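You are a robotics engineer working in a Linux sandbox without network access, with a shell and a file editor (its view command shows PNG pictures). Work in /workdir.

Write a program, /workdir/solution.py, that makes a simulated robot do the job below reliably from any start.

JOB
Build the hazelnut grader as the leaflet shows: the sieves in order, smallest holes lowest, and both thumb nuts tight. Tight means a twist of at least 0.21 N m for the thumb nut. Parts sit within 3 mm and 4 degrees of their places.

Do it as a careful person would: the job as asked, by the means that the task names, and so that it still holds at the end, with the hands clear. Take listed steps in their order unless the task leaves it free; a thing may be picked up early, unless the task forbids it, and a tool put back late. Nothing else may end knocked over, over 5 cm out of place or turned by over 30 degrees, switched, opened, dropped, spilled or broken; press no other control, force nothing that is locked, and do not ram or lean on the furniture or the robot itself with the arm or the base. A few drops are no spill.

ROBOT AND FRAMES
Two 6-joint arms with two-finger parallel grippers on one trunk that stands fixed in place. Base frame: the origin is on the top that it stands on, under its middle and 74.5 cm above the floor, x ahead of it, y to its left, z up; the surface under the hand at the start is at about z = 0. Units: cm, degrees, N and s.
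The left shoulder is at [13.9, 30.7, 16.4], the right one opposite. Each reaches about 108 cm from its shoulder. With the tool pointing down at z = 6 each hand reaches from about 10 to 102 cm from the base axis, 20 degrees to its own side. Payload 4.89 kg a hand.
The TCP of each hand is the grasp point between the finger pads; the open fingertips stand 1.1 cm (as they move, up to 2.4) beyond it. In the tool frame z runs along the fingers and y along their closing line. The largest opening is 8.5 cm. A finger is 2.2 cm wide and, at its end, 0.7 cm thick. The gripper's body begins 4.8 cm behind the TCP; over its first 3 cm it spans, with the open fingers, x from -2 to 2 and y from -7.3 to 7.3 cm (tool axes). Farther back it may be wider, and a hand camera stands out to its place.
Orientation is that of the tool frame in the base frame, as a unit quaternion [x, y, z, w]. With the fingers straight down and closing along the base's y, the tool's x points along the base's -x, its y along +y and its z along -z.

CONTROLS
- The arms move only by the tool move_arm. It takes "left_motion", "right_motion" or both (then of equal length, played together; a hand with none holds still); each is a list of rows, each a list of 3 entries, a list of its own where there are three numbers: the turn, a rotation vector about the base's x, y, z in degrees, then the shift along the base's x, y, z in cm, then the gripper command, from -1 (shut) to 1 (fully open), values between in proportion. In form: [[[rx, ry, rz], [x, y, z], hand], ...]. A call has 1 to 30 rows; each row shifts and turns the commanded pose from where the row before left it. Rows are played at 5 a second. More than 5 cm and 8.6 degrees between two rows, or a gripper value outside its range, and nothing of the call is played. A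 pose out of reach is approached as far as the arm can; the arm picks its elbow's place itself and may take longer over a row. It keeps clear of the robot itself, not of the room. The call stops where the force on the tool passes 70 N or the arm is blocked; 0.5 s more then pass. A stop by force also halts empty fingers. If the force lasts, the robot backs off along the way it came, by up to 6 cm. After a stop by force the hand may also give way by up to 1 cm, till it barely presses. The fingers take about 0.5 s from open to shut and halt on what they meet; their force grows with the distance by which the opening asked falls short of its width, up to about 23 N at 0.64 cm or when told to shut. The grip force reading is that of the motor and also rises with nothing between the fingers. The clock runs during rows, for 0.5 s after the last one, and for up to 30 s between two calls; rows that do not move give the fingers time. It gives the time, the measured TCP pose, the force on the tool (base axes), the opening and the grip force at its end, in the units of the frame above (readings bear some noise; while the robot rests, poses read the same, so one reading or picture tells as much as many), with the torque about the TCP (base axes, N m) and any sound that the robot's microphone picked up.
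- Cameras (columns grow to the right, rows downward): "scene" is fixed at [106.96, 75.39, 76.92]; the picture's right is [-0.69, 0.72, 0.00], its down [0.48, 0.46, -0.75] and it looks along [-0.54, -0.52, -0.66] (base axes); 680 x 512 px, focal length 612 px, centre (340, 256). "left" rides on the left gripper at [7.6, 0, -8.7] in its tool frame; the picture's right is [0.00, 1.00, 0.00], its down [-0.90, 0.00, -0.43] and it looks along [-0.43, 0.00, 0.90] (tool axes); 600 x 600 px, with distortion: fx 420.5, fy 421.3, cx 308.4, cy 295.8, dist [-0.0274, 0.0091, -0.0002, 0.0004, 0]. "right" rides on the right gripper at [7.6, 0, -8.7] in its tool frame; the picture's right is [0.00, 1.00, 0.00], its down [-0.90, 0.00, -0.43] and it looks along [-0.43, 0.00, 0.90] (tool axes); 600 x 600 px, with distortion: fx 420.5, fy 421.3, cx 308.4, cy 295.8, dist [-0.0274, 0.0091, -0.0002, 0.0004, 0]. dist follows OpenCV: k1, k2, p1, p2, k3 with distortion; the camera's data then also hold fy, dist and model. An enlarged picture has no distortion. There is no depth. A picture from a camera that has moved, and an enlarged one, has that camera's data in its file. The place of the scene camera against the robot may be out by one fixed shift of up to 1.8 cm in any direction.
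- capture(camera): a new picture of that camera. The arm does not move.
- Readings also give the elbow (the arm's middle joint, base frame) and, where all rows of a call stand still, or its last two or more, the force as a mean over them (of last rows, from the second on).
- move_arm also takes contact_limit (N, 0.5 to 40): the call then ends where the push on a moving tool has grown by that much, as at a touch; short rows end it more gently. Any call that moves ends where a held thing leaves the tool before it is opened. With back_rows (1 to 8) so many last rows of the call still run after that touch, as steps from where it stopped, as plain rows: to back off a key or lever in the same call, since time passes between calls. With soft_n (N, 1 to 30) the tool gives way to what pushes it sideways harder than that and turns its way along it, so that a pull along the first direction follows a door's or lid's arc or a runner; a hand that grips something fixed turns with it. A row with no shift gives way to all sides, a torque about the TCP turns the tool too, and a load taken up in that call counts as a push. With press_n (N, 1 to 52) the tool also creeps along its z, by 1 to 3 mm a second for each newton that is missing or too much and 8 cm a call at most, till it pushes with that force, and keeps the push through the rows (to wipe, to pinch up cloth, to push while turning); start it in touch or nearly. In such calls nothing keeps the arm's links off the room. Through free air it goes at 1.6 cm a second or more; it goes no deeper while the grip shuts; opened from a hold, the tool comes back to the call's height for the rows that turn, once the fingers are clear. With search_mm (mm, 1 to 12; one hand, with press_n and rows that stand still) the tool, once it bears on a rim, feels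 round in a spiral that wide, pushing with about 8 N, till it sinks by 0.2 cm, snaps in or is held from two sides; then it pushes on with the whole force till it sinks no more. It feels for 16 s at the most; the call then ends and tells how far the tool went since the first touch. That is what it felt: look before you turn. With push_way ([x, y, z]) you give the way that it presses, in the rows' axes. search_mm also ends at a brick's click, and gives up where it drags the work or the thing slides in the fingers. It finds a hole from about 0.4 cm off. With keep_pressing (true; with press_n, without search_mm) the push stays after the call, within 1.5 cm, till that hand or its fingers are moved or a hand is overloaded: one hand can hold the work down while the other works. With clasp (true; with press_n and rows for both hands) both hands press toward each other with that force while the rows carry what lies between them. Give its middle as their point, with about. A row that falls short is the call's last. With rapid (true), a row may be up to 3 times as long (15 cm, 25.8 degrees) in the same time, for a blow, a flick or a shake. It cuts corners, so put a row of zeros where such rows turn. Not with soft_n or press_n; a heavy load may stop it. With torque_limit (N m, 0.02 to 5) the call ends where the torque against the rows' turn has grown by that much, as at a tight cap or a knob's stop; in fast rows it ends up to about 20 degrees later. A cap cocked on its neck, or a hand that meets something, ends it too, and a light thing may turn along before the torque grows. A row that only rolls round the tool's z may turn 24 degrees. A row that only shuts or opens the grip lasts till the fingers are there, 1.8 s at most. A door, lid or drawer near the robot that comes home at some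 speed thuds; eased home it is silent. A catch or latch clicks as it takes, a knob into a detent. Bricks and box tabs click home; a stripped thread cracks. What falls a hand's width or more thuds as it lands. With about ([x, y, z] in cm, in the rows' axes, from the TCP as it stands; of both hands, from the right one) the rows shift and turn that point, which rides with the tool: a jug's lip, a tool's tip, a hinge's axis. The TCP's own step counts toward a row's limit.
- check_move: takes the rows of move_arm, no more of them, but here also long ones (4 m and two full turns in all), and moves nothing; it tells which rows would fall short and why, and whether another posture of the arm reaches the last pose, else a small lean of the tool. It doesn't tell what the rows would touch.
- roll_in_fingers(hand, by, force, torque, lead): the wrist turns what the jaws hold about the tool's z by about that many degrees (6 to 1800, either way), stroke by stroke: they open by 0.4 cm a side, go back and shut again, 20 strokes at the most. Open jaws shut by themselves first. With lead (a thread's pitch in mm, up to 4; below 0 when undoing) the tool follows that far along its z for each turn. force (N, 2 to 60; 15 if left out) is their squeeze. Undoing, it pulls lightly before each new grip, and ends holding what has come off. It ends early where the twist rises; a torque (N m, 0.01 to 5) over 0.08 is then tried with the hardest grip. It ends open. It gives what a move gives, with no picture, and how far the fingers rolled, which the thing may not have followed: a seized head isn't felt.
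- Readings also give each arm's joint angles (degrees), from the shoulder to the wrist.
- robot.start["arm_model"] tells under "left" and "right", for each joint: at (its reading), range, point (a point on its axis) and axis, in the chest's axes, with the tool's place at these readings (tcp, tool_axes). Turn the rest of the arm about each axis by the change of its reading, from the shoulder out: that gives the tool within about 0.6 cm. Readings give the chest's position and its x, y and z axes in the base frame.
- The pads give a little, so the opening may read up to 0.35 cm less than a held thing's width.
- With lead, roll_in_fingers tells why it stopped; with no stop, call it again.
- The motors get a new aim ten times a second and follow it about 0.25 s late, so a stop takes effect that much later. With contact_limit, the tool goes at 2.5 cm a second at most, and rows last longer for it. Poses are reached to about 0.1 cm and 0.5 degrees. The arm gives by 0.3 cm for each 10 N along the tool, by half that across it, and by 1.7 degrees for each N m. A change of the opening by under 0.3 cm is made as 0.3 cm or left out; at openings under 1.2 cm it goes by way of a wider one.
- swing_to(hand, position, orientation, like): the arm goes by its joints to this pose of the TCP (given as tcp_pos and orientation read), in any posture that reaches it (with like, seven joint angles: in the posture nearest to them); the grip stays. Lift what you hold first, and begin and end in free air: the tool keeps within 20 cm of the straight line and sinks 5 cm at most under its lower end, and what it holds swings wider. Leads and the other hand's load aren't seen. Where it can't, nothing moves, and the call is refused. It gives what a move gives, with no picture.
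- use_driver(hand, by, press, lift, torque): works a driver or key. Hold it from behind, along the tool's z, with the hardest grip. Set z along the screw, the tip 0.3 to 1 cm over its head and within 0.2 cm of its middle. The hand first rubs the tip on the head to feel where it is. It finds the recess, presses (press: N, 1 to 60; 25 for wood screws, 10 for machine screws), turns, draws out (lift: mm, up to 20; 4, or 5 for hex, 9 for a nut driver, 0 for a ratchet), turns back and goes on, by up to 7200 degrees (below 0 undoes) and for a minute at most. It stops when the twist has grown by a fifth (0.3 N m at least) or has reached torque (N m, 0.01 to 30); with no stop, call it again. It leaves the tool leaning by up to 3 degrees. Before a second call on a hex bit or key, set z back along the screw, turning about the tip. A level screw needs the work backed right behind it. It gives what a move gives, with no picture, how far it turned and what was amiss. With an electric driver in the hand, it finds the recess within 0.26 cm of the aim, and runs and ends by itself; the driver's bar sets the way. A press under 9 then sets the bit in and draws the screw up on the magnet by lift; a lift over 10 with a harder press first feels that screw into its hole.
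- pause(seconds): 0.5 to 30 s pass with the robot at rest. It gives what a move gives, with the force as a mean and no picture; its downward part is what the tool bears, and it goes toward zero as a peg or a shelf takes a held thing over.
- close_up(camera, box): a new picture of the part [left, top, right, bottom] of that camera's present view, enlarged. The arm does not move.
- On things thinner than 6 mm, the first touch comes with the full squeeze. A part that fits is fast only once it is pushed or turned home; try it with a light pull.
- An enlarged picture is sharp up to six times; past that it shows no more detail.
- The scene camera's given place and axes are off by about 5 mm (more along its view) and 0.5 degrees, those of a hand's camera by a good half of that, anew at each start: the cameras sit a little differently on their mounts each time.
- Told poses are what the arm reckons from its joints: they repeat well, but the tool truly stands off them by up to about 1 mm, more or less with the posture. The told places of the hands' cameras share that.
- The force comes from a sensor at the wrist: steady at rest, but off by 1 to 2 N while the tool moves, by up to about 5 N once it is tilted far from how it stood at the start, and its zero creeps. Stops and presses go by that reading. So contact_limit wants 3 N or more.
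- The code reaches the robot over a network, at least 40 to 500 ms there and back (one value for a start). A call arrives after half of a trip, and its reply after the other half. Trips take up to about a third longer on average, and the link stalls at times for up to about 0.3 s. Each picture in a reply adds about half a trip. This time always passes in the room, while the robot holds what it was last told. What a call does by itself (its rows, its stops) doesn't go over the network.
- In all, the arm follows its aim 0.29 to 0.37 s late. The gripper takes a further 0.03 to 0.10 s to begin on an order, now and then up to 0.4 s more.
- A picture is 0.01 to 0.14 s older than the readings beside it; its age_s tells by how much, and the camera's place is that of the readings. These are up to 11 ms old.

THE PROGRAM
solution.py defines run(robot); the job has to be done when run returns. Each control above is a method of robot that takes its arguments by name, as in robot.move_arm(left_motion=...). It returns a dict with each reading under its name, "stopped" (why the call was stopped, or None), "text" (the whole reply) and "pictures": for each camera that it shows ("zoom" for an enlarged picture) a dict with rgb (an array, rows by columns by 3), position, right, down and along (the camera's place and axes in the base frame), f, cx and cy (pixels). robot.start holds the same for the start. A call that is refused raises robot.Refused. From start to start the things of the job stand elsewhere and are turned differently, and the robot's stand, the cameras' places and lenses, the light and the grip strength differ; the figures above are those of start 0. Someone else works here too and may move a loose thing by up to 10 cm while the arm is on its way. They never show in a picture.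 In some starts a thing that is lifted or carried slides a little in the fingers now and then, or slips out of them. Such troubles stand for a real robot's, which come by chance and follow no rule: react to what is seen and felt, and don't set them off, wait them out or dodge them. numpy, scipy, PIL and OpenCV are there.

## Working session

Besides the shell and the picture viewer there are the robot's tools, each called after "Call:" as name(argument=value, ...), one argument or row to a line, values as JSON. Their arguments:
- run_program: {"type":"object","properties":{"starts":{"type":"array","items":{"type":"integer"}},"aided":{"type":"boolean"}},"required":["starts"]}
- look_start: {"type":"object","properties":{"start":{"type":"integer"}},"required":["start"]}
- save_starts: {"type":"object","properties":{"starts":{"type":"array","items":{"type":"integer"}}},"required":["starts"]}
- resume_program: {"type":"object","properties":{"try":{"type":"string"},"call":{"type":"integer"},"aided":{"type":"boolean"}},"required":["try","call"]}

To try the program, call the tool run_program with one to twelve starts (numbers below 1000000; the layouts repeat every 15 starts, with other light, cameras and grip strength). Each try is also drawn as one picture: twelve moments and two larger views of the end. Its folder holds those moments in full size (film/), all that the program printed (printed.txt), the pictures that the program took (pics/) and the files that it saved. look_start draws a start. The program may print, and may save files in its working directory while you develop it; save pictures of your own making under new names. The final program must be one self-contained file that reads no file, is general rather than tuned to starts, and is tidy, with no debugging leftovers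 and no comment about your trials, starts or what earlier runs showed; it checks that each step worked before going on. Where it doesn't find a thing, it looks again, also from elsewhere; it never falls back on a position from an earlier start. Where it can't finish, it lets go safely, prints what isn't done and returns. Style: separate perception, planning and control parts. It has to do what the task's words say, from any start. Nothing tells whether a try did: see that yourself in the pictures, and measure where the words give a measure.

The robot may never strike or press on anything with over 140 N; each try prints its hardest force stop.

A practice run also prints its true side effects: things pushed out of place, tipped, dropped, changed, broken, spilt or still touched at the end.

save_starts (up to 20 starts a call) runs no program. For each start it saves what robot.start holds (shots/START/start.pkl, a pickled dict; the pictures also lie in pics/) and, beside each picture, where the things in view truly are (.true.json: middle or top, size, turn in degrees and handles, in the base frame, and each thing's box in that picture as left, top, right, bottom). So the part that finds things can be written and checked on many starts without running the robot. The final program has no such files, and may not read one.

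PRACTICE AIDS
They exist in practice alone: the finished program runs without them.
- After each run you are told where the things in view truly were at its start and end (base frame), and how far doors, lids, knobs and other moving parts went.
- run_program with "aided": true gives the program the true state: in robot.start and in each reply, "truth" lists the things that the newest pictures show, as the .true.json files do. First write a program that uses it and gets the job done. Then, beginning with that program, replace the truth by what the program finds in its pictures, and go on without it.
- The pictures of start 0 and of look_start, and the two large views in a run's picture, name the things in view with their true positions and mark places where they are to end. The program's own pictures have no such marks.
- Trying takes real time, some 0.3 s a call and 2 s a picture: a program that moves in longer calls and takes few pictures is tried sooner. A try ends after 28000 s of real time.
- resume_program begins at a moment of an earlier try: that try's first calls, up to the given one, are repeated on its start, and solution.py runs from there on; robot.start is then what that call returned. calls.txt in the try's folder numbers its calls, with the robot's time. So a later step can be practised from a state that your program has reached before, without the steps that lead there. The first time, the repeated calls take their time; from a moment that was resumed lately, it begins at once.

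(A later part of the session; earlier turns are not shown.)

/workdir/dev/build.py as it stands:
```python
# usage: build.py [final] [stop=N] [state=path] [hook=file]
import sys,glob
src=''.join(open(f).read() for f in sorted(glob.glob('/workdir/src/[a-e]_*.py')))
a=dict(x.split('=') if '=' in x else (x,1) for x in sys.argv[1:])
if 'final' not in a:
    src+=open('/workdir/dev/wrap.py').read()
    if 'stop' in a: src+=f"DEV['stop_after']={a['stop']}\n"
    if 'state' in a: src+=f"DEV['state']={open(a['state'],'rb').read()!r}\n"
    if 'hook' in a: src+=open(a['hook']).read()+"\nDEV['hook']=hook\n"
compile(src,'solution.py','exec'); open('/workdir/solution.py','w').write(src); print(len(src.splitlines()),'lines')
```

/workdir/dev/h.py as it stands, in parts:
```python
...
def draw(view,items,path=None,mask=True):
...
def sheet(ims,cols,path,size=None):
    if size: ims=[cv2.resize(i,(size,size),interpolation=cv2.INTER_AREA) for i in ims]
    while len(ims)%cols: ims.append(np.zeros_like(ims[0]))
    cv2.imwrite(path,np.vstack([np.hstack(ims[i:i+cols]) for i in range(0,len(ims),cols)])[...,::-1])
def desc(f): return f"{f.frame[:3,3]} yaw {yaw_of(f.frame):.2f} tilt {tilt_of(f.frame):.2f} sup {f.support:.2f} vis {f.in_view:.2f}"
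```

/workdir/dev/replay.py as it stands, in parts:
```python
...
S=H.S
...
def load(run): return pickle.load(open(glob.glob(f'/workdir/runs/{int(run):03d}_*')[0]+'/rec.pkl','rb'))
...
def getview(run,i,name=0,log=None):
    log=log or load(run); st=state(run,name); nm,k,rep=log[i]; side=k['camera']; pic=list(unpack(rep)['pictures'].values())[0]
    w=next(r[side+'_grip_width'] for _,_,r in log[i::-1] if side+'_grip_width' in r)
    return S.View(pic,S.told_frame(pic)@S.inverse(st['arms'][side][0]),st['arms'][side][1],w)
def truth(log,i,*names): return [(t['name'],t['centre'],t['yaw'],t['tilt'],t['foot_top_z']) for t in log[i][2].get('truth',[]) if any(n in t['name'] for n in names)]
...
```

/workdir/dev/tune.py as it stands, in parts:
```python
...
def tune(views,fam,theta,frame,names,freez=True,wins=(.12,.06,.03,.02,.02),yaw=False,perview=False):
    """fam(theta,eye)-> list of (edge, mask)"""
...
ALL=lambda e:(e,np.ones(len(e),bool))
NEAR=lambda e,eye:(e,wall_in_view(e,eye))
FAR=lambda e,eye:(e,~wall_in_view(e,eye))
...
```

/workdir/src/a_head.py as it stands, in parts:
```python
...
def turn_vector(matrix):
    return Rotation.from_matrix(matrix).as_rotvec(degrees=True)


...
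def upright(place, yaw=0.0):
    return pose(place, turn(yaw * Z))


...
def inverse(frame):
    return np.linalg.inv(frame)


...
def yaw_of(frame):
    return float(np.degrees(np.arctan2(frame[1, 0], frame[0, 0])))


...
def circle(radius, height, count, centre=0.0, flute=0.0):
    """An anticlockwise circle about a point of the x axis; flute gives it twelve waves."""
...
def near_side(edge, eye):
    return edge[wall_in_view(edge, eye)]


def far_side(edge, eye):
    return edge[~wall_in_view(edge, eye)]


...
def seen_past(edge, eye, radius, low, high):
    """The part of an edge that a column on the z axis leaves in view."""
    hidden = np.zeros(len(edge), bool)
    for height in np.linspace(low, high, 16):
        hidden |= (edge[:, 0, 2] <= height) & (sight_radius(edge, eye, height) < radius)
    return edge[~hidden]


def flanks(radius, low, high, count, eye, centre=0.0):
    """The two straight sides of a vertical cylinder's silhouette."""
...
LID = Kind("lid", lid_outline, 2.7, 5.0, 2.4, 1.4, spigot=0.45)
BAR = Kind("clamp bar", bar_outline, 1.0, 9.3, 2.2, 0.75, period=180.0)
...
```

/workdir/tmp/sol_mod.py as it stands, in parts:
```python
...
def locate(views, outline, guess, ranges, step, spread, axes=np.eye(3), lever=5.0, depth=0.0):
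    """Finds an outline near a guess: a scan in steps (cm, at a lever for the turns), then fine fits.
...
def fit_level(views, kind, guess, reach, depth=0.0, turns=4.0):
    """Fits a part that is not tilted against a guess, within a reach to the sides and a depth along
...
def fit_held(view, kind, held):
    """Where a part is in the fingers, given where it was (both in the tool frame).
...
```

Call:
resume_program(
  try="008_start1",
  call=308,
  aided=true,
)

```text
start 1: the program ran to its end; ended at 947 s after 137 calls; force stops 0; side effects: none; picture: runs/011_start1/film.png
truly, at the start (base frame, cm): sieve stand middle [47.5, 15.4, 13.0], turned 87.0 degrees; catch pan middle [60.5, -4.2, 2.3], turned 89.0 degrees; sieve middle [38.5, -3.7, 2.3], turned 89.0 degrees; sieve middle [50.9, 33.5, 2.3], turned 90.0 degrees; sieve middle [59.9, -26.2, 2.3], turned 89.0 degrees; sieve middle [37.9, 47.0, 2.3], turned 90.0 degrees; sieve middle [37.9, -25.7, 2.3], turned 89.0 degrees; sieve middle [49.2, -15.0, 2.3], turned 89.0 degrees; sieve middle [50.9, 47.0, 2.3], turned 90.0 degrees; sieve lid middle [37.9, 33.5, 2.2], turned 90.0 degrees; clamp bar middle [42.9, 58.0, 1.3], turned -180.0 degrees; rubber buffer middle [56.4, 58.0, 1.4], turned 90.0 degrees; washer middle [62.9, 46.5, 1.7], turned 90.0 degrees; rubber buffer middle [62.4, 58.0, 1.4], turned 90.0 degrees; washer middle [62.9, 51.0, 1.7], turned 90.0 degrees; thumb nut middle [61.9, 31.5, 1.5], turned 90.0 degrees
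truly, at the end (base frame, cm): sieve stand middle [47.5, 15.4, 13.0], turned 87.0 degrees; catch pan middle [47.5, 15.4, 3.1], turned 160.0 degrees; sieve middle [47.4, 15.4, 5.3], turned 87.0 degrees; sieve middle [47.5, 15.4, 7.5], turned 87.0 degrees; sieve middle [47.5, 15.4, 9.7], turned 87.0 degrees; sieve middle [47.5, 15.4, 11.9], turned 87.0 degrees; sieve middle [47.4, 15.3, 14.1], turned 95.0 degrees; sieve middle [47.3, 15.3, 16.3], turned 82.0 degrees; sieve middle [47.4, 15.4, 18.5], turned 88.0 degrees; sieve lid middle [47.4, 15.4, 20.6], turned 102.0 degrees; clamp bar middle [47.5, 15.3, 22.6], turned -93.0 degrees; rubber buffer middle [48.0, 23.2, 23.6], turned 87.0 degrees; washer middle [47.1, 7.6, 24.2], turned 67.0 degrees; rubber buffer middle [47.1, 7.6, 23.6], turned 87.0 degrees; washer middle [47.9, 23.2, 24.2], turned 87.0 degrees; thumb nut middle [61.9, 31.5, 1.5], turned 90.0 degrees
.2
t: 888.9
left_tcp_pos: [47.1, 7.58, 27.86]
left_orientation: [0.525, 0.851, -0.002, 0.002]
left_wrist_force: [0.0, 0.7, 4.7]
left_torque: [-0.1, 0.13, 0.02]
left_grip_width: 2.8
left_finger_force: 31.2
left_joint angles: [25.3, 4.3, 0.0, 95.6, 100.0, 89.7, -37.9]
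left_elbow: [8.6, 39.99, 58.78]
right_tcp_pos: [41.98, -30.05, 37.99]
right_orientation: [0.0, 1.0, 0.0, -0.001]
right_wrist_force: [-0.6, 0.9, 1.0]
right_torque: [-0.12, -0.08, 0.02]
right_grip_width: 2.21
right_finger_force: 0.0
right_joint angles: [-2.3, -18.3, 0.0, 100.3, 82.0, 90.0, -2.3]
right_elbow: [-7.31, -40.79, 56.81]
left joints allow a turn about the tool's z of: [130.0, -210.0]
chest position: [0.01, -0.01, 16.38]
chest axes: [[1.0, 0.0, 0.0001], [0.0, 1.0, 0.0], [-0.0001, 0.0, 1.0]] [('sieve ', [47.5, 15.4, 13.0], 87.0, 0)]
t: 917.9
left_tcp_pos: [47.08, 7.58, 27.7]
left_orientation: [0.525, 0.851, -0.003, 0.0]
left_wrist_force: [0.7, 0.2, -0.3]
left_mean force: [0.43, 0.16, -0.31]
left_torque: [-0.05, 0.07, -0.01]
left_grip_width: 4.19
left_finger_force: 0.1
left_joint angles: [25.3, 4.4, 0.0, 95.7, 100.1, 89.6, -38.0]
left_elbow: [8.6, 39.99, 58.78]
right_tcp_pos: [41.99, -30.05, 37.99]
right_orientation: [0.0, 1.0, 0.0, -0.001]
right_wrist_force: [-0.5, 1.1, 0.9]
right_mean force: [-0.5, 1.06, 0.9]
right_torque: [-0.17, -0.06, 0.01]
right_grip_width: 2.21
right_finger_force: 0.0
right_joint angles: [-2.3, -18.3, 0.0, 100.3, 82.0, 90.0, -2.3]
right_elbow: [-7.31, -40.79, 56.81]
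chest position: [0.01, -0.01, 16.38]
chest axes: [[1.0, 0.0, 0.0], [0.0, 1.0, 0.0], [0.0, 0.0, 1.0]]
fingers rolled: 360.0
strokes: 4 [('sieve ', [47.5, 15.4, 13.0], 87.0, 0)]
t: 946.7
left_tcp_pos: [47.1, 7.59, 27.65]
left_orientation: [0.524, 0.852, -0.009, 0.0]
left_wrist_force: [0.7, 0.0, 0.1]
left_mean force: [0.59, 0.13, 0.1]
left_torque: [-0.03, 0.07, -0.01]
left_grip_width: 4.19
left_finger_force: 0.0
left_joint angles: [25.0, 4.4, 0.0, 95.8, 100.0, 89.0, -38.2]
left_elbow: [8.6, 39.99, 58.78]
right_tcp_pos: [41.99, -30.05, 37.99]
right_orientation: [0.0, 1.0, 0.0, -0.001]
right_wrist_force: [-0.6, 0.9, 0.7]
right_mean force: [-0.53, 1.1, 0.65]
right_torque: [-0.13, -0.08, 0.02]
right_grip_width: 2.21
right_finger_force: 0.0
right_joint angles: [-2.3, -18.3, 0.0, 100.3, 82.0, 90.0, -2.3]
right_elbow: [-7.31, -40.79, 56.81]
chest position: [0.01, -0.01, 16.38]
chest axes: [[1.0, 0.0, 0.0], [0.0, 1.0, 0.0], [0.0, 0.0, 1.0]]
fingers rolled: 360.0
strokes: 4 [('sieve ', [47.5, 15.4, 13.0], 87.0, 0)]
```

```bash
cd /workdir; head -24 runs/011_start1/printed.txt | cut -c1-200; python dev/replay.py 11 112 140 | cut -c1-170; cat > dev/u4.py <<'E'
from replay import *
log=load(11)
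ims=[]
idx=[i for i,(n,k,r) in enumerate(log) if n in('close_up','capture') and i>112]
print(idx)
for i in idx[-8:]:
    v=getview(11,i,'on',log); im=H.draw(v,[],mask=False)
    if log[i][0]=='capture': im=im[270:450,215:395]
    ims.append(cv2.resize(im,(400,400),interpolation=cv2.INTER_CUBIC))
H.sheet(ims,4,'/workdir/tmp/m.png')
E
python dev/u4.py | cut -c1-250
```

```text
   down [ 0.02 -0.04 -0.01] 0.2 [0.6 0.7 0.6]
   placed [ 0.01 -0.04  0.02] 0.6 0.81
== 11 call 35 t 710.2
   down [ 0.09  0.03 -0.1 ] 0.4 [0.7 0.6 0.2]
   placed [ 0.03  0.04 -0.06] 0.1 0.83
== 12 call 59 t 756.1
   down [-0.01 -0.03  0.55] 0.2 [1.  0.8 1. ]
   placed [-0.03 -0.04  0.01] 0.7 0.72
== 13 call 85 t 802.4
   down [0.01 0.01 0.37] 0.0 [0.8 0.3 0.3]
   placed [0.03 0.03 0.03] 0.7 0.72
== 14 call 109 t 846.4
seat [47.07246641  7.55665154 25.7891077 ] 357.010779515047
== over call 129 t 884.2
True [47.1   7.59 27.88] [0.6 0.2 0.3] [('sieve ', [47.5, 15.4, 13.0], 87.0, 0)]
== on call 131 t 887.2
t: 888.9
left_tcp_pos: [47.1, 7.58, 27.86]
left_orientation: [0.525, 0.851, -0.002, 0.002]
left_wrist_force: [0.0, 0.7, 4.7]
left_torque: [-0.1, 0.13, 0.02]
left_grip_width: 2.8
left_finger_force: 31.2
left_joint angles: [25.3, 4.3, 0.0, 95.6, 100.0, 89.7, -37.9]
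112 move_ l 854.0 [62.06, 34.04, 8.35] yaw 0.1 tilt 0.3 w 4.56 F [0.5, 0.7, -0.4] T [-0.13, 0.05, 0.01] 
113 close_up l [357, 242, 477, 362]
114 move_ l 856.2 [61.99, 42.95, 8.43] yaw 0.1 tilt 0.3 w 4.56 F [0.7, 0.7, -0.2] T [-0.13, 0.07, -0.01] 
115 close_up l [136, 241, 256, 361]
116 move_ l 859.8 [61.88, 38.42, 6.4] yaw 0.1 tilt 0.3 w 4.56 F [1.1, 0.2, -0.3] T [-0.05, 0.15, 0.02] 
117 move_ l 861.7 [61.87, 38.43, 5.19] yaw 0.1 tilt 0.3 w 4.56 F [1.2, 0.8, 0.0] T [-0.14, 0.15, 0.01] 
118 move_ l 863.9 [61.9, 38.43, 3.6] yaw 0.1 tilt 0.3 w 4.56 F [1.1, 0.4, 0.0] T [-0.07, 0.13, 0.01] 
119 move_ l 865.5 [61.9, 38.43, 3.61] yaw 0.1 tilt 0.3 w 2.8 F [0.7, 0.4, -0.1] T [-0.09, 0.1, 0.0] 
120 move_ l 867.7 [61.88, 38.41, 5.56] yaw 0.1 tilt 0.3 w 2.8 F [0.5, 0.3, -1.6] T [-0.06, 0.05, 0.0] 
121 close_up l [227, 285, 384, 442]
122 move_ l 875.0 [46.83, 3.07, 32.6] yaw -3.3 tilt 0.2 w 2.8 F [0.8, 0.4, -0.6] T [-0.08, 0.1, 0.0] 
123 close_up l [352, 232, 472, 352]
124 move_ l 877.2 [47.25, 12.01, 32.56] yaw -2.7 tilt 0.3 w 2.8 F [1.0, 0.0, -1.2] T [-0.03, 0.13, -0.01] 
125 close_up l [141, 234, 261, 354]
126 move_ l 879.9 [47.07, 7.62, 30.48] yaw -3.3 tilt 0.3 w 2.8 F [0.8, 0.7, -0.7] T [-0.12, 0.11, 0.01] 
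127 close_up l [225, 284, 382, 442]
128 move_ l 882.4 [47.12, 7.71, 29.76] yaw -3.2 tilt 0.3 w 2.8 F [1.1, 0.9, -0.5] T [-0.16, 0.12, 0.0] 
129 move_ l 884.2 [47.08, 7.5, 29.28] yaw -3.2 tilt 0.3 w 2.8 F [0.4, 0.3, -0.2] T [-0.07, 0.02, 0.0] 
130 move_ l 887.2 [47.1, 7.59, 27.88] yaw -3.2 tilt 0.3 w 2.8 F [0.6, 0.2, 0.3] T [-0.1, 0.06, 0.01] stopped in row 12 (left hand): the force on the tool changed
131 capture l 
132 move_ l 888.9 [47.1, 7.58, 27.86] yaw -63.3 tilt 0.3 w 2.8 F [0.0, 0.7, 4.7] T [-0.1, 0.13, 0.02] 
133 capture l 
134 roll_ l 917.9 [47.08, 7.58, 27.7] yaw -63.3 tilt 0.3 w 4.19 F [0.7, 0.2, -0.3] T [-0.05, 0.07, -0.01] 
135 capture l 
136 roll_ l 946.7 [47.1, 7.59, 27.65] yaw -63.2 tilt 1.0 w 4.19 F [0.7, 0.0, 0.1] T [-0.03, 0.07, -0.01] 
137 capture l 
[113, 115, 121, 123, 125, 127, 131, 133, 135, 137]
```

View /workdir/tmp/m.png

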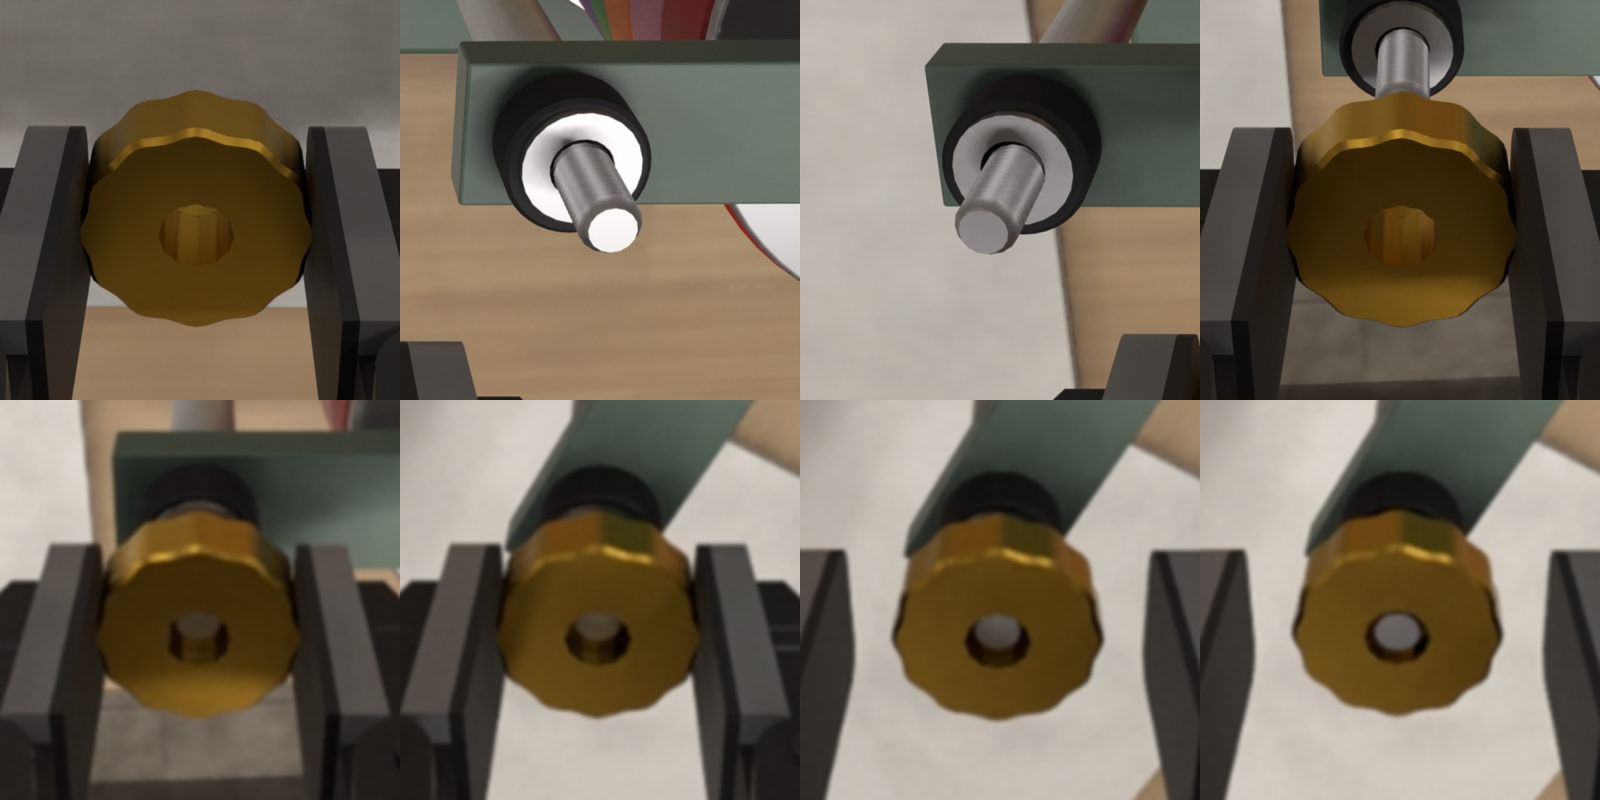

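```bash
cd /workdir; tail -4 runs/011_start1/calls.txt | cut -c1-200; cat > dev/u5.py <<'E'
from replay import *
log=load(11)
for i in (131,133,135,137):
    v=getview(11,i,'on',log)
    g=S.upright((47.08,7.58,26.5))
    f=S.fit_level([v],S.NUT,g,.15,.4)
    f2=S.locate([v],S.nut_outline,S.upright((47.075,7.57,26.5),S.yaw_of(f.frame)),(0,0,.5,0,0,0),.03,(.01,.01,1,0,0,10))
    print(i,H.desc(f),H.desc(f2))
print(log[134][2].keys()); print(log[134][2]['text'][-200:])
print([ (t['name'],t['centre']) for t in log[137][2]['truth']])
E
python dev/u5.py | cut -c1-850; ls -la --time-style=full-iso runs/011_start1/ | head -30
```

```text
442 917.9 s roll_in_fingers
443 918.1 s capture
444 946.7 s roll_in_fingers
445 946.8 s capture
131 [47.07   7.522 26.507] yaw -3.17 tilt 0.00 sup 0.61 vis 0.77 [47.075  7.568 26.502] yaw -3.34 tilt 0.00 sup 0.53 vis 0.75
133 [47.08   7.481 26.415] yaw -3.23 tilt 0.00 sup 0.67 vis 0.78 [47.074  7.569 26.52 ] yaw -2.99 tilt 0.00 sup 0.56 vis 0.76
135 [47.088  7.515 26.333] yaw -3.33 tilt 0.00 sup 0.79 vis 1.00 [47.073  7.569 26.4  ] yaw -3.39 tilt 0.00 sup 0.77 vis 1.00
137 [47.074  7.514 26.169] yaw -3.28 tilt 0.00 sup 0.79 vis 1.00 [47.072  7.568 26.232] yaw -3.14 tilt 0.00 sup 0.68 vis 1.00
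dict_keys(['stopped', 'text', 't', 'left_tcp_pos', 'left_orientation', 'left_wrist_force', 'left_mean force', 'left_torque', 'left_grip_width', 'left_finger_force', 'left_joint angles', 'left_elbow', 'right_tcp_pos', 'right_orientation', 'right_wrist_force', 'right_mean force', 'right_torque', 'right_grip_width', 'right_finger_force', 'right_joint angles', 'right_elbow', 'chest position', 'chest axes', 'fingers rolled', 'strokes', 'truth', 'pictures'])
 0.0, 100.3, 82.0, 90.0, -2.3]
right_elbow: [-7.31, -40.79, 56.81]
chest position: [0.01, -0.01, 16.38]
chest axes: [[1.0, 0.0, 0.0], [0.0, 1.0, 0.0], [0.0, 0.0, 1.0]]
fingers rolled: 360.0
strokes: 4
[('sieve stand', [47.5, 15.4, 13.0]), ('catch pan', [47.5, 15.4, 3.1]), ('sieve', [47.4, 15.4, 5.3]), ('sieve', [47.5, 15.4, 7.5]), ('sieve', [47.5, 15.4, 9.7]), ('sieve', [47.5, 15.4, 11.9]), ('sieve', [47.4, 15.3, 14.1]), ('sieve', [47.3, 15.3, 16.3]), ('sieve', [47.4, 15.4, 18.5]), ('sieve lid', [47.4, 15.4, 20.6]), ('clamp bar', [47.5, 15.3, 22.6]), ('rubber buffer', [48.0, 23.2, 23.6]), ('washer', [47.1, 7.6, 24.2]), ('rubber buffer', [47.1, 7.6, 23.6]), ('washer', [47.9, 23.2, 24.2]), ('thumb nut', [61.9, 31.5, 1.5])]
total 19420
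drwxr-xr-x  4 agent agent     4096 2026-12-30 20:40:07.621266558 +0000 .
drwxr-xr-x 12 agent agent     4096 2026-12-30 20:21:18.073225274 +0000 ..
-rw-r--r--  1 agent agent     9189 1970-01-01 00:00:00.000000000 +0000 calls.txt
drwxr-xr-x  2 agent agent     4096 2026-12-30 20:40:07.605266557 +0000 film
-rw-r--r--  1 agent agent  1162051 1970-01-01 00:00:00.000000000 +0000 film.png
drwxr-xr-x  2 agent agent     4096 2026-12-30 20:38:57.626817341 +0000 pics
-rw-r--r--  1 agent agent     3109 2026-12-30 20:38:57.657264001 +0000 printed.txt
-rw-r--r--  1 agent agent 18592334 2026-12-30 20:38:57.673264001 +0000 rec.pkl
-rw-r--r--  1 agent agent    68534 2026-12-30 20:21:18.079387835 +0000 solution.py
-rw-r--r--  1 agent agent     3238 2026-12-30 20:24:16.145341331 +0000 state_11.pkl
-rw-r--r--  1 agent agent     3041 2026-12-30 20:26:33.843693244 +0000 state_12.pkl
-rw-r--r--  1 agent agent     2858 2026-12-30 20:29:09.010768925 +0000 state_13.pkl
-rw-r--r--  1 agent agent     2668 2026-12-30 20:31:24.146519081 +0000 state_14.pkl
-rw-r--r--  1 agent agent     2666 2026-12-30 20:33:09.089285675 +0000 state_on.pkl
-rw-r--r--  1 agent agent     2666 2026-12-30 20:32:51.391094030 +0000 state_over.pkl
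```

```bash
cd /workdir; ls -la --time-style=full-iso runs/009_start1/ runs/010_start1 runs/008_start1| cut -c24-110; nproc; free -g; python - <<'E'
import json,glob
print(open('/workdir/start0/pics/000_left.json').read()[:300])
E
```

```text
nt      4096 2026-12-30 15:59:05.064650245 +0000 .
nt      4096 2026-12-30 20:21:18.073225274 +0000 ..
nt     13253 1970-01-01 00:00:00.000000000 +0000 calls.txt
nt      4096 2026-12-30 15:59:04.788650235 +0000 film
nt   1438923 1970-01-01 00:00:00.000000000 +0000 film.png
nt     28672 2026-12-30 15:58:07.033800155 +0000 pics
nt      2621 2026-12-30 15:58:07.148687378 +0000 printed.txt
nt 143435383 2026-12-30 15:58:07.460648140 +0000 rec.pkl
nt     60906 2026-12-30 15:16:18.027930243 +0000 solution.py
nt      2256 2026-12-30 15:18:31.793667880 +0000 state_0.pkl
nt      3732 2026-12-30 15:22:02.440506415 +0000 state_1.pkl
nt      2256 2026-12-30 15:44:57.000866004 +0000 state_10.pkl
nt      3549 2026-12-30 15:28:28.396583116 +0000 state_2.pkl
nt      3366 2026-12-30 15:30:28.460587505 +0000 state_3.pkl
nt      3183 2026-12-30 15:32:29.840591941 +0000 state_4.pkl
nt      3000 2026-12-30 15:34:30.046890464 +0000 state_5.pkl
nt      2817 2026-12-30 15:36:30.599777788 +0000 state_6.pkl
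nt      2634 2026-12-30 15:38:22.540566236 +0000 state_7.pkl
nt      2444 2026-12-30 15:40:08.483426461 +0000 state_8.pkl
nt      2256 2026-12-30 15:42:04.117789959 +0000 state_9.pkl
nt      3204 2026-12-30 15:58:07.148687378 +0000 state_x.pkl



nt    4096 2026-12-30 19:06:32.317061323 +0000 .
nt    4096 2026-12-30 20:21:18.073225274 +0000 ..
nt    6302 1970-01-01 00:00:00.000000000 +0000 calls.txt
nt    4096 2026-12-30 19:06:32.309061323 +0000 film
nt 1407350 1970-01-01 00:00:00.000000000 +0000 film.png
nt    4096 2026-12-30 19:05:44.567403863 +0000 pics
nt     800 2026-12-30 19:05:44.673920667 +0000 printed.txt
nt  416299 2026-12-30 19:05:44.674083947 +0000 rec.pkl
nt   68426 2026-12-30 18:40:57.190175488 +0000 solution.py
nt    2290 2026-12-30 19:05:44.673920667 +0000 state_x.pkl



nt    4096 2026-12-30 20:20:13.965222931 +0000 .
nt    4096 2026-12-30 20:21:18.073225274 +0000 ..
nt    6974 1970-01-01 00:00:00.000000000 +0000 calls.txt
nt    4096 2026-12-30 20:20:13.953222930 +0000 film
nt  980153 1970-01-01 00:00:00.000000000 +0000 film.png
nt    4096 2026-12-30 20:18:21.145548881 +0000 pics
nt    1106 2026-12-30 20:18:21.545716997 +0000 printed.txt
nt 5312393 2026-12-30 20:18:21.545968017 +0000 rec.pkl
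nt   68444 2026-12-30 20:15:47.457475242 +0000 solution.py
nt    3420 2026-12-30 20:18:21.545716997 +0000 state_x.pkl
2
               total        used        free      shared  buff/cache   available
Mem:               3           0           3           0           0           3
Swap:              0           0           0
{"position": [35.96, 52.2, 37.37], "right": [0.0003, 1.0, -0.0031], "down": [0.9041, 0.001, 0.4273], "along": [0.4273, -0.0029, -0.9041], "f": 420.5, "cx": 308.4, "cy": 295.8, "fy": 421.3, "dist": [-0.0274, 0.0091, -0.0002, 0.0004, 0], "model": "radial", "age_s": 0.104}
```

```bash
cd /workdir; python dev/build.py stop=0
```

```text
1290 lines
```

Call:
run_program(
  starts=[3,4,6,7],
)

```text
start 3: the program ran to its end; ended at 61 s after 29 calls; force stops 0; side effects: none; picture: runs/012_start3/film.png
truly, at the start (base frame, cm): sieve stand middle [46.4, 15.3, 13.0], turned 88.0 degrees; catch pan middle [60.8, -4.8, 2.3], turned 92.0 degrees; sieve middle [38.9, -5.4, 2.3], turned 92.0 degrees; sieve middle [50.9, 33.5, 2.3], turned 90.0 degrees; sieve middle [61.5, -26.8, 2.3], turned 92.0 degrees; sieve middle [37.9, 47.0, 2.3], turned 90.0 degrees; sieve middle [39.5, -27.4, 2.3], turned 92.0 degrees; sieve middle [50.2, -16.1, 2.3], turned 92.0 degrees; sieve middle [50.9, 47.0, 2.3], turned 90.0 degrees; sieve lid middle [37.9, 33.5, 2.2], turned 90.0 degrees; clamp bar middle [42.9, 58.0, 1.3], turned -180.0 degrees; rubber buffer middle [56.4, 58.0, 1.4], turned 90.0 degrees; washer middle [62.9, 46.5, 1.7], turned 90.0 degrees; rubber buffer middle [62.4, 58.0, 1.4], turned 90.0 degrees; washer middle [62.9, 51.0, 1.7], turned 90.0 degrees; thumb nut middle [61.9, 31.5, 1.5], turned 90.0 degrees
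truly, at the end (base frame, cm): sieve stand middle [46.4, 15.3, 13.0], turned 88.0 degrees; catch pan middle [60.8, -4.8, 2.3], turned 92.0 degrees; sieve middle [38.9, -5.4, 2.3], turned 92.0 degrees; sieve middle [50.9, 33.5, 2.3], turned 90.0 degrees; sieve middle [61.5, -26.8, 2.3], turned 92.0 degrees; sieve middle [37.9, 47.0, 2.3], turned 90.0 degrees; sieve middle [39.5, -27.4, 2.3], turned 92.0 degrees; sieve middle [50.2, -16.1, 2.3], turned 92.0 degrees; sieve middle [50.9, 47.0, 2.3], turned 90.0 degrees; sieve lid middle [37.9, 33.5, 2.2], turned 90.0 degrees; clamp bar middle [42.9, 58.0, 1.3], turned -180.0 degrees; rubber buffer middle [56.4, 58.0, 1.4], turned 90.0 degrees; washer middle [62.9, 46.5, 1.7], turned 90.0 degrees; rubber buffer middle [62.4, 58.0, 1.4], turned 90.0 degrees; washer middle [62.9, 51.0, 1.7], turned 90.0 degrees; thumb nut middle [61.9, 31.5, 1.5], turned 90.0 degrees
== 0 call 29 t 60.9

start 4: the program ran to its end; ended at 64 s after 29 calls; force stops 0; side effects: none; picture: runs/012_start4/film.png
truly, at the start (base frame, cm): sieve stand middle [45.9, 15.5, 13.0], turned 90.0 degrees; catch pan middle [58.2, -2.5, 2.3], turned 89.0 degrees; sieve middle [36.2, -2.2, 2.3], turned 89.0 degrees; sieve middle [50.9, 33.5, 2.3], turned 90.0 degrees; sieve middle [58.0, -24.5, 2.3], turned 89.0 degrees; sieve middle [37.9, 47.0, 2.3], turned 90.0 degrees; sieve middle [36.0, -24.2, 2.3], turned 89.0 degrees; sieve middle [47.1, -13.3, 2.3], turned 89.0 degrees; sieve middle [50.9, 47.0, 2.3], turned 90.0 degrees; sieve lid middle [37.9, 33.5, 2.2], turned 90.0 degrees; clamp bar middle [42.9, 58.0, 1.3], turned -180.0 degrees; rubber buffer middle [56.4, 58.0, 1.4], turned 90.0 degrees; washer middle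 [62.9, 46.5, 1.7], turned 90.0 degrees; rubber buffer middle [62.4, 58.0, 1.4], turned 90.0 degrees; washer middle [62.9, 51.0, 1.7], turned 90.0 degrees; thumb nut middle [61.9, 31.5, 1.5], turned 90.0 degrees
truly, at the end (base frame, cm): sieve stand middle [45.9, 15.5, 13.0], turned 90.0 degrees; catch pan middle [58.2, -2.5, 2.3], turned 89.0 degrees; sieve middle [36.2, -2.2, 2.3], turned 89.0 degrees; sieve middle [50.9, 33.5, 2.3], turned 90.0 degrees; sieve middle [58.0, -24.5, 2.3], turned 89.0 degrees; sieve middle [37.9, 47.0, 2.3], turned 90.0 degrees; sieve middle [36.0, -24.2, 2.3], turned 89.0 degrees; sieve middle [47.1, -13.3, 2.3], turned 89.0 degrees; sieve middle [50.9, 47.0, 2.3], turned 90.0 degrees; sieve lid middle [37.9, 33.5, 2.2], turned 90.0 degrees; clamp bar middle [42.9, 58.0, 1.3], turned -180.0 degrees; rubber buffer middle [56.4, 58.0, 1.4], turned 90.0 degrees; washer middle [62.9, 46.5, 1.7], turned 90.0 degrees; rubber buffer middle [62.4, 58.0, 1.4], turned 90.0 degrees; washer middle [62.9, 51.0, 1.7], turned 90.0 degrees; thumb nut middle [61.9, 31.5, 1.5], turned 90.0 degrees
== 0 call 29 t 64.0

start 6: the program ran to its end; ended at 73 s after 29 calls; force stops 0; side effects: none; picture: runs/012_start6/film.png
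truly, at the start (base frame, cm): sieve stand middle [45.9, 15.5, 13.0], turned 90.0 degrees; catch pan middle [60.3, -3.2, 2.3], turned 94.0 degrees; sieve middle [38.4, -4.7, 2.3], turned 94.0 degrees; sieve middle [50.9, 33.5, 2.3], turned 90.0 degrees; sieve middle [61.8, -25.2, 2.3], turned 94.0 degrees; sieve middle [37.9, 47.0, 2.3], turned 90.0 degrees; sieve middle [39.9, -26.7, 2.3], turned 94.0 degrees; sieve middle [50.1, -15.0, 2.3], turned 94.0 degrees; sieve middle [50.9, 47.0, 2.3], turned 90.0 degrees; sieve lid middle [37.9, 33.5, 2.2], turned 90.0 degrees; clamp bar middle [42.9, 58.0, 1.3], turned -180.0 degrees; rubber buffer middle [56.4, 58.0, 1.4], turned 90.0 degrees; washer middle [62.9, 46.5, 1.7], turned 90.0 degrees; rubber buffer middle [62.4, 58.0, 1.4], turned 90.0 degrees; washer middle [62.9, 51.0, 1.7], turned 90.0 degrees; thumb nut middle [61.9, 31.5, 1.5], turned 90.0 degrees
truly, at the end (base frame, cm): sieve stand middle [45.9, 15.5, 13.0], turned 90.0 degrees; catch pan middle [60.3, -3.2, 2.3], turned 94.0 degrees; sieve middle [38.4, -4.7, 2.3], turned 94.0 degrees; sieve middle [50.9, 33.5, 2.3], turned 90.0 degrees; sieve middle [61.8, -25.2, 2.3], turned 94.0 degrees; sieve middle [37.9, 47.0, 2.3], turned 90.0 degrees; sieve middle [39.9, -26.7, 2.3], turned 94.0 degrees; sieve middle [50.1, -15.0, 2.3], turned 94.0 degrees; sieve middle [50.9, 47.0, 2.3], turned 90.0 degrees; sieve lid middle [37.9, 33.5, 2.2], turned 90.0 degrees; clamp bar middle [42.9, 58.0, 1.3], turned -180.0 degrees; rubber buffer middle [56.4, 58.0, 1.4], turned 90.0 degrees; washer middle [62.9, 46.5, 1.7], turned 90.0 degrees; rubber buffer middle [62.4, 58.0, 1.4], turned 90.0 degrees; washer middle [62.9, 51.0, 1.7], turned 90.0 degrees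; thumb nut middle [61.9, 31.5, 1.5], turned 90.0 degrees
== 0 call 29 t 72.6

start 7: the program ran to its end; ended at 63 s after 29 calls; force stops 0; side effects: none; picture: runs/012_start7/film.png
truly, at the start (base frame, cm): sieve stand middle [46.5, 15.3, 13.0], turned 89.0 degrees; catch pan middle [60.8, -4.5, 2.3], turned 89.0 degrees; sieve middle [38.8, -4.3, 2.3], turned 89.0 degrees; sieve middle [50.9, 33.5, 2.3], turned 90.0 degrees; sieve middle [60.5, -26.5, 2.3], turned 89.0 degrees; sieve middle [37.9, 47.0, 2.3], turned 90.0 degrees; sieve middle [38.5, -26.3, 2.3], turned 89.0 degrees; sieve middle [49.7, -15.4, 2.3], turned 89.0 degrees; sieve middle [50.9, 47.0, 2.3], turned 90.0 degrees; sieve lid middle [37.9, 33.5, 2.2], turned 90.0 degrees; clamp bar middle [42.9, 58.0, 1.3], turned -180.0 degrees; rubber buffer middle [56.4, 58.0, 1.4], turned 90.0 degrees; washer middle [62.9, 46.5, 1.7], turned 90.0 degrees; rubber buffer middle [62.4, 58.0, 1.4], turned 90.0 degrees; washer middle [62.9, 51.0, 1.7], turned 90.0 degrees; thumb nut middle [61.9, 31.5, 1.5], turned 90.0 degrees
truly, at the end (base frame, cm): sieve stand middle [46.5, 15.3, 13.0], turned 89.0 degrees; catch pan middle [60.8, -4.5, 2.3], turned 89.0 degrees; sieve middle [38.8, -4.3, 2.3], turned 89.0 degrees; sieve middle [50.9, 33.5, 2.3], turned 90.0 degrees; sieve middle [60.5, -26.5, 2.3], turned 89.0 degrees; sieve middle [37.9, 47.0, 2.3], turned 90.0 degrees; sieve middle [38.5, -26.3, 2.3], turned 89.0 degrees; sieve middle [49.7, -15.4, 2.3], turned 89.0 degrees; sieve middle [50.9, 47.0, 2.3], turned 90.0 degrees; sieve lid middle [37.9, 33.5, 2.2], turned 90.0 degrees; clamp bar middle [42.9, 58.0, 1.3], turned -180.0 degrees; rubber buffer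 middle [56.4, 58.0, 1.4], turned 90.0 degrees; washer middle [62.9, 46.5, 1.7], turned 90.0 degrees; rubber buffer middle [62.4, 58.0, 1.4], turned 90.0 degrees; washer middle [62.9, 51.0, 1.7], turned 90.0 degrees; thumb nut middle [61.9, 31.5, 1.5], turned 90.0 degrees
== 0 call 29 t 62.5
```

```bash
cd /workdir; ls -la --time-style=full-iso runs/01[2-5]*/{solution.py,rec.pkl,film.png} runs/01[2-5]* -d | cut -c34-130
```

```text
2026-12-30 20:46:23.629280301 +0000 runs/012_start3
1970-01-01 00:00:00.000000000 +0000 runs/012_start3/film.png
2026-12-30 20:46:13.062067977 +0000 runs/012_start3/rec.pkl
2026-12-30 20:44:01.034668287 +0000 runs/012_start3/solution.py
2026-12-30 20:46:29.521280516 +0000 runs/012_start4
1970-01-01 00:00:00.000000000 +0000 runs/012_start4/film.png
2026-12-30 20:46:17.333280071 +0000 runs/012_start4/rec.pkl
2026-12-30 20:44:01.962434691 +0000 runs/012_start4/solution.py
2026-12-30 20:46:49.957281263 +0000 runs/012_start6
1970-01-01 00:00:00.000000000 +0000 runs/012_start6/film.png
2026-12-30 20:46:37.638151712 +0000 runs/012_start6/rec.pkl
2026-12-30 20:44:03.034005917 +0000 runs/012_start6/solution.py
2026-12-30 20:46:24.937280348 +0000 runs/012_start7
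1970-01-01 00:00:00.000000000 +0000 runs/012_start7/film.png
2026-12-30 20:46:13.785279941 +0000 runs/012_start7/rec.pkl
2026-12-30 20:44:01.720822726 +0000 runs/012_start7/solution.py
```

```bash
cd /workdir; df -h . | tail -1; du -sh runs; ls runs/002_start1/pics runs/002_start1 runs/003_start1/pics | head -60 | tr '\n' ' '; echo; ls runs/011_start1/pics | head -8 | tr '\n' ' '; ls runs/012_start3/pics | head -12 | tr '\n' ' '; ls tmp pics | tr '\n' ' '
```

```text
/dev/vda        252G  2.1G   80G   3% /
612M	runs
runs/002_start1: calls.txt film film.png pics printed.txt solution.py x_leaf.png x_leaf_a.png x_leaf_b.png x_leaf_c.png x_leaf_d.png x_lz.png x_sieves.png x_small.png x_stand.png  runs/002_start1/pics: 000_left.json 000_left.png 000_right.json 000_right.png 000_scene.json 000_scene.png 001_zoom.json 001_zoom.png 002_zoom.json 002_zoom.png 003_zoom.json 003_zoom.png 004_zoom.json 004_zoom.png 005_zoom.json 005_zoom.png 006_zoom.json 006_zoom.png 007_zoom.json 007_zoom.png 008_zoom.json 008_zoom.png 009_zoom.json 009_zoom.png  runs/003_start1/pics: 000_left.json 000_left.png 000_right.json 000_right.png 000_scene.json 000_scene.png 002_right.json 002_right.png 006_left.json 006_left.png 008_left.json 008_left.png 012_left.json 012_left.png 016_left.json 016_left.png 
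356_zoom.json 356_zoom.png 359_zoom.json 359_zoom.png 360_zoom.json 360_zoom.png 361_zoom.json 361_zoom.png 000_left.json 000_left.png 000_right.json 000_right.png 000_scene.json 000_scene.png 006_left.json 006_left.png 009_left.json 009_left.png 012_zoom.json 012_zoom.png pics:  tmp: corr5.npy leaf.png m.png m2.png o_b.png o_bar.png o_lid0.png o_lid1.png o_n.png o_p.png o_r.png o_r2.png o_s.png o_w.png parts.png scenes0.png scenes1.png scenes2.png sol_mod.py 
```

View /workdir/tmp/leaf.png

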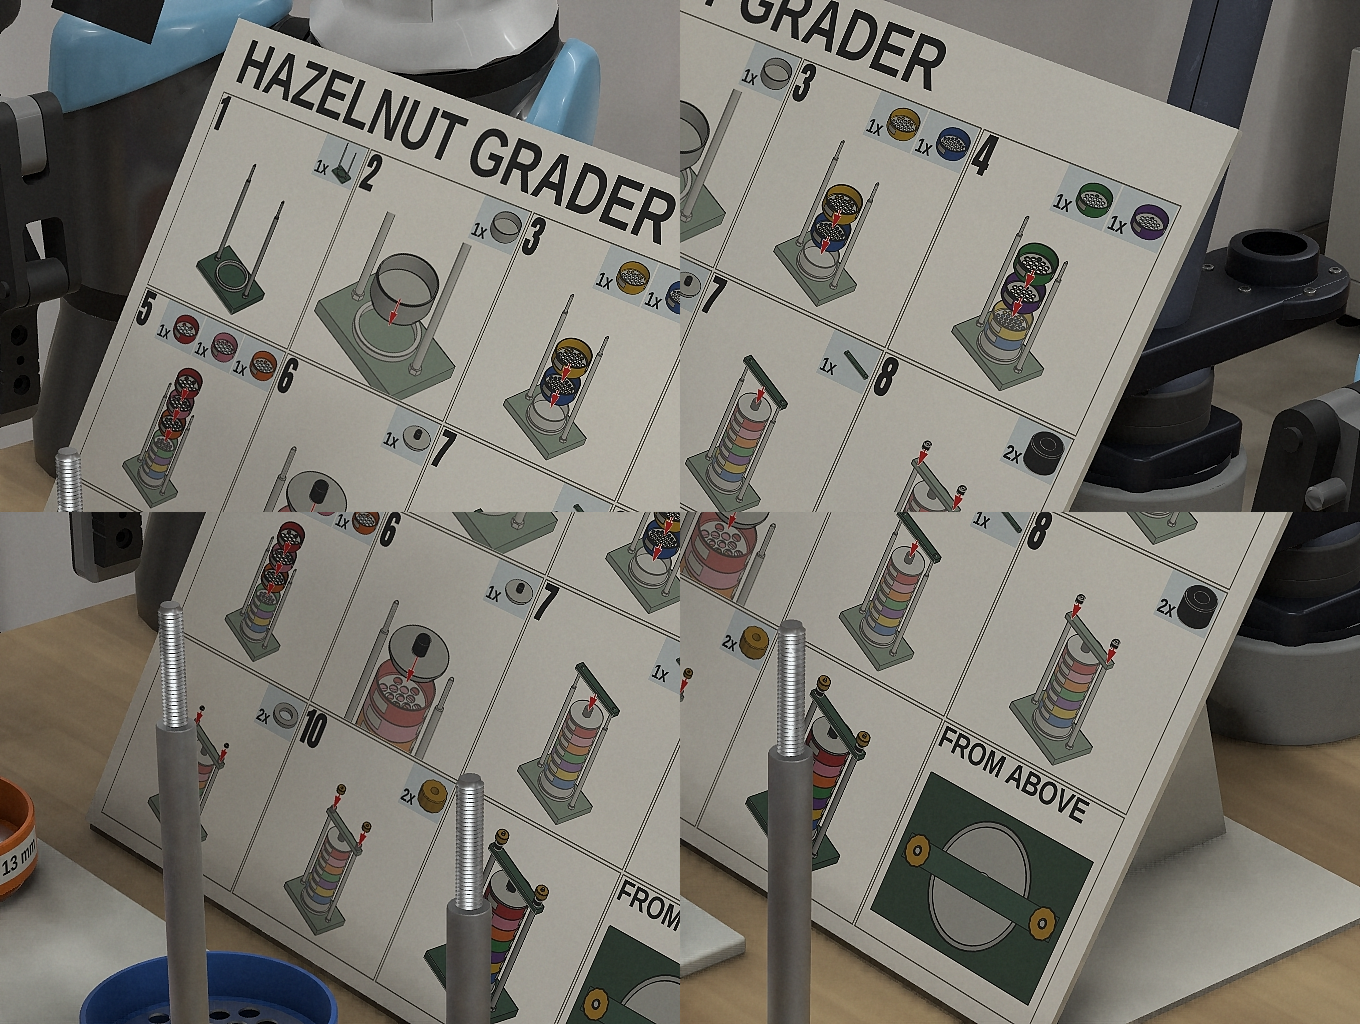

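```bash
cd /workdir; cat > dev/u6.py <<'E'
from replay import *
from tune import *
log=load(8)
for i in range(255,276):
    n,k,r=log[i]
    if n=='close_up': print(i,truth(log,i,'lid'))
V=lambda *i:[getview(8,k,log=log) for k in i]
ims=[]
for i in range(255,276):
    if log[i][0]!='close_up': continue
    v=V(i)[0]; t=truth(log,i,'lid')
    if not t: continue
    g=S.upright((*t[0][1][:2],t[0][4][1])); f=S.fit_level([v],S.LID,g,.4,.5); print(i,(f.frame[:3,3]-g[:3,3]).round(2),round(f.support,2),round(f.in_view,2))
    if f.in_view>.2: ims.append(H.draw(v,[(S.lid_outline,f.frame)]))
H.sheet(ims[:4] if len(ims)<5 else [ims[0],ims[1],ims[-2],ims[-1]],4,'/workdir/tmp/m.png',450)
E
python dev/u6.py | cut -c1-150
```

```text
258 [('sieve lid', [37.9, 33.5, 2.2], 90.0, 0, [0.8, 3.5])]
264 [('sieve lid', [37.9, 33.4, 4.1], 90.0, 0, [2.8, 5.5])]
268 [('sieve lid', [47.4, 15.4, 22.9], 102.0, 0, [21.5, 24.3])]
272 [('sieve lid', [47.4, 15.4, 20.6], 102.0, 0, [19.2, 21.9])]
275 [('sieve lid', [47.4, 15.4, 20.6], 102.0, 0, [19.2, 21.9])]
258 [ 0.07 -0.06 -0.2 ] 0.98 1.0
264 [-0.06 -0.02  0.01] 0.87 0.65
268 [-0.01 -0.09 -0.01] 0.86 0.65
272 [-0.05 -0.01  0.08] 0.84 0.65
275 [ 0.02  0.02 -0.13] 0.96 1.0
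```

View /workdir/tmp/m.png

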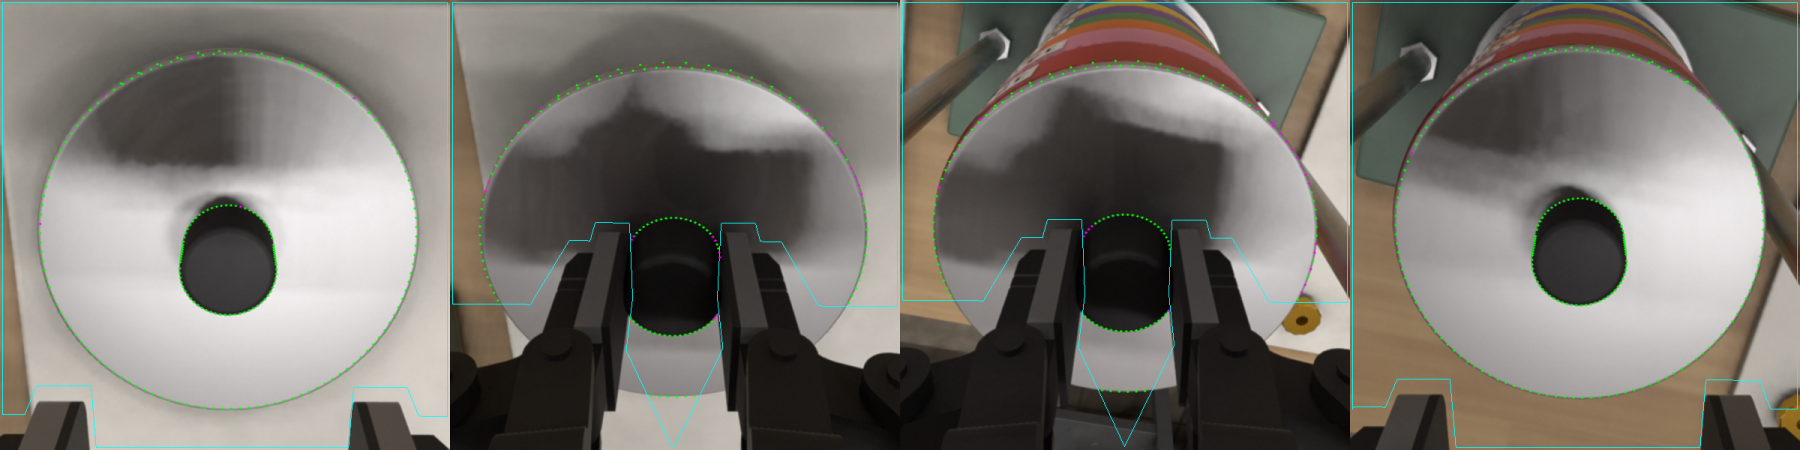

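```bash
cd /workdir; cat > dev/u6.py <<'E'
from replay import *
from tune import *
log=load(8)
V=lambda *i:[getview(8,k,log=log) for k in i]
fam=lambda t,e:[FAR(circle(t[0],-t[1],120),e),NEAR(circle(t[0],-t[2],120),e),FAR(circle(t[3],-t[5],60),e),NEAR(circle(t[3],-t[4],60),e),ALL(flanks(t[3],-1.5,-.2,8,e))]
for c,p in((258,(37.9,33.5,3.52)),(275,(47.42,15.42,21.92)),(272,(47.4,15.4,21.92))):
    tune(V(c),fam,[4.97,1.72,2.1,1.2,1.72,.15],upright(p),'R zdisc zfoot r zknobfoot ztop',freez=False,wins=(.06,.04,.03,.02))
for R,z2 in((4.97,2.2),(4.95,2.0),(4.93,2.0),(4.95,None)):
    def o(eye):
        disc=np.concatenate([circle(R,-1.72,120)]+([near_side(circle(R,-z2,60),eye)] if z2 else []))
        return [seen_past(disc,eye,1.3,-1.7,0),far_side(circle(1.2,-.15,60),eye),near_side(circle(1.2,-1.72,60),eye),flanks(1.2,-1.6,-.2,8,eye)]
    K=replace(LID,outline=o)
    print(R,z2,[((f:=fit_level(V(c),K,upright(p),.4,.5)).frame[2,3].round(2),round(f.support,2)) for c,p in((258,(37.9,33.5,3.52)),(264,(37.9,33.4,5.5)),(275,(47.42,15.42,21.92)),(272,(47.4,15.4,21.92)))])
for c in (301,305): 
    v=V(c)[0]; t=truth(log,c,'bar'); print(t)
    g=upright((*t[0][1][:2],t[0][4][1]),t[0][2]); f=fit_held(v,BAR,inverse(v.tool)@g); F=v.tool@f.frame; print(F[:3,3],turn_vector(F[:3,:3]@g[:3,:3].T),f.support,f.in_view)
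H.draw(v,[(bar_outline,F)],'/workdir/tmp/m.png')
E
python dev/u6.py | sed 's/np.float64//g'| cut -c1-190
```

```text
[37.883 33.441  3.52   0.   ] {'R': 4.904, 'zdisc': 1.59, 'zfoot': 2.227, 'r': 1.193, 'zknobfoot': 1.716, 'ztop': 0.17} res 0.2
[47.398 15.413 21.92   0.   ] {'R': 4.945, 'zdisc': 1.681, 'zfoot': 1.897, 'r': 1.203, 'zknobfoot': 1.825, 'ztop': 0.268} res 0.17
[47.431 15.399 21.92   0.   ] {'R': 5.011, 'zdisc': 1.784, 'zfoot': 1.884, 'r': 1.214, 'zknobfoot': 1.761, 'ztop': 0.188} res 0.07
4.97 2.2 [((3.3), 0.98), ((5.51), 0.87), ((21.77), 0.97), ((21.98), 0.84)]
4.95 2.0 [((3.38), 0.96), ((5.44), 0.87), ((21.85), 0.94), ((21.93), 0.86)]
4.93 2.0 [((3.46), 0.95), ((5.48), 0.82), ((21.93), 0.93), ((21.97), 0.85)]
4.95 None [((3.38), 0.99), ((5.44), 0.89), ((21.85), 0.99), ((21.93), 0.87)]
[('clamp bar', [47.4, 15.4, 28.2], -93.0, 0, [27.7, 28.7])]
[47.423 15.373 28.702] [1.088 0.036 0.06 ] 0.75 0.4878048780487805
[('clamp bar', [47.5, 15.4, 22.6], -93.0, 0, [22.1, 23.1])]
[47.487 15.25  23.125] [ 1.962 -0.119  0.008] 0.7583333333333333 0.4878048780487805
```

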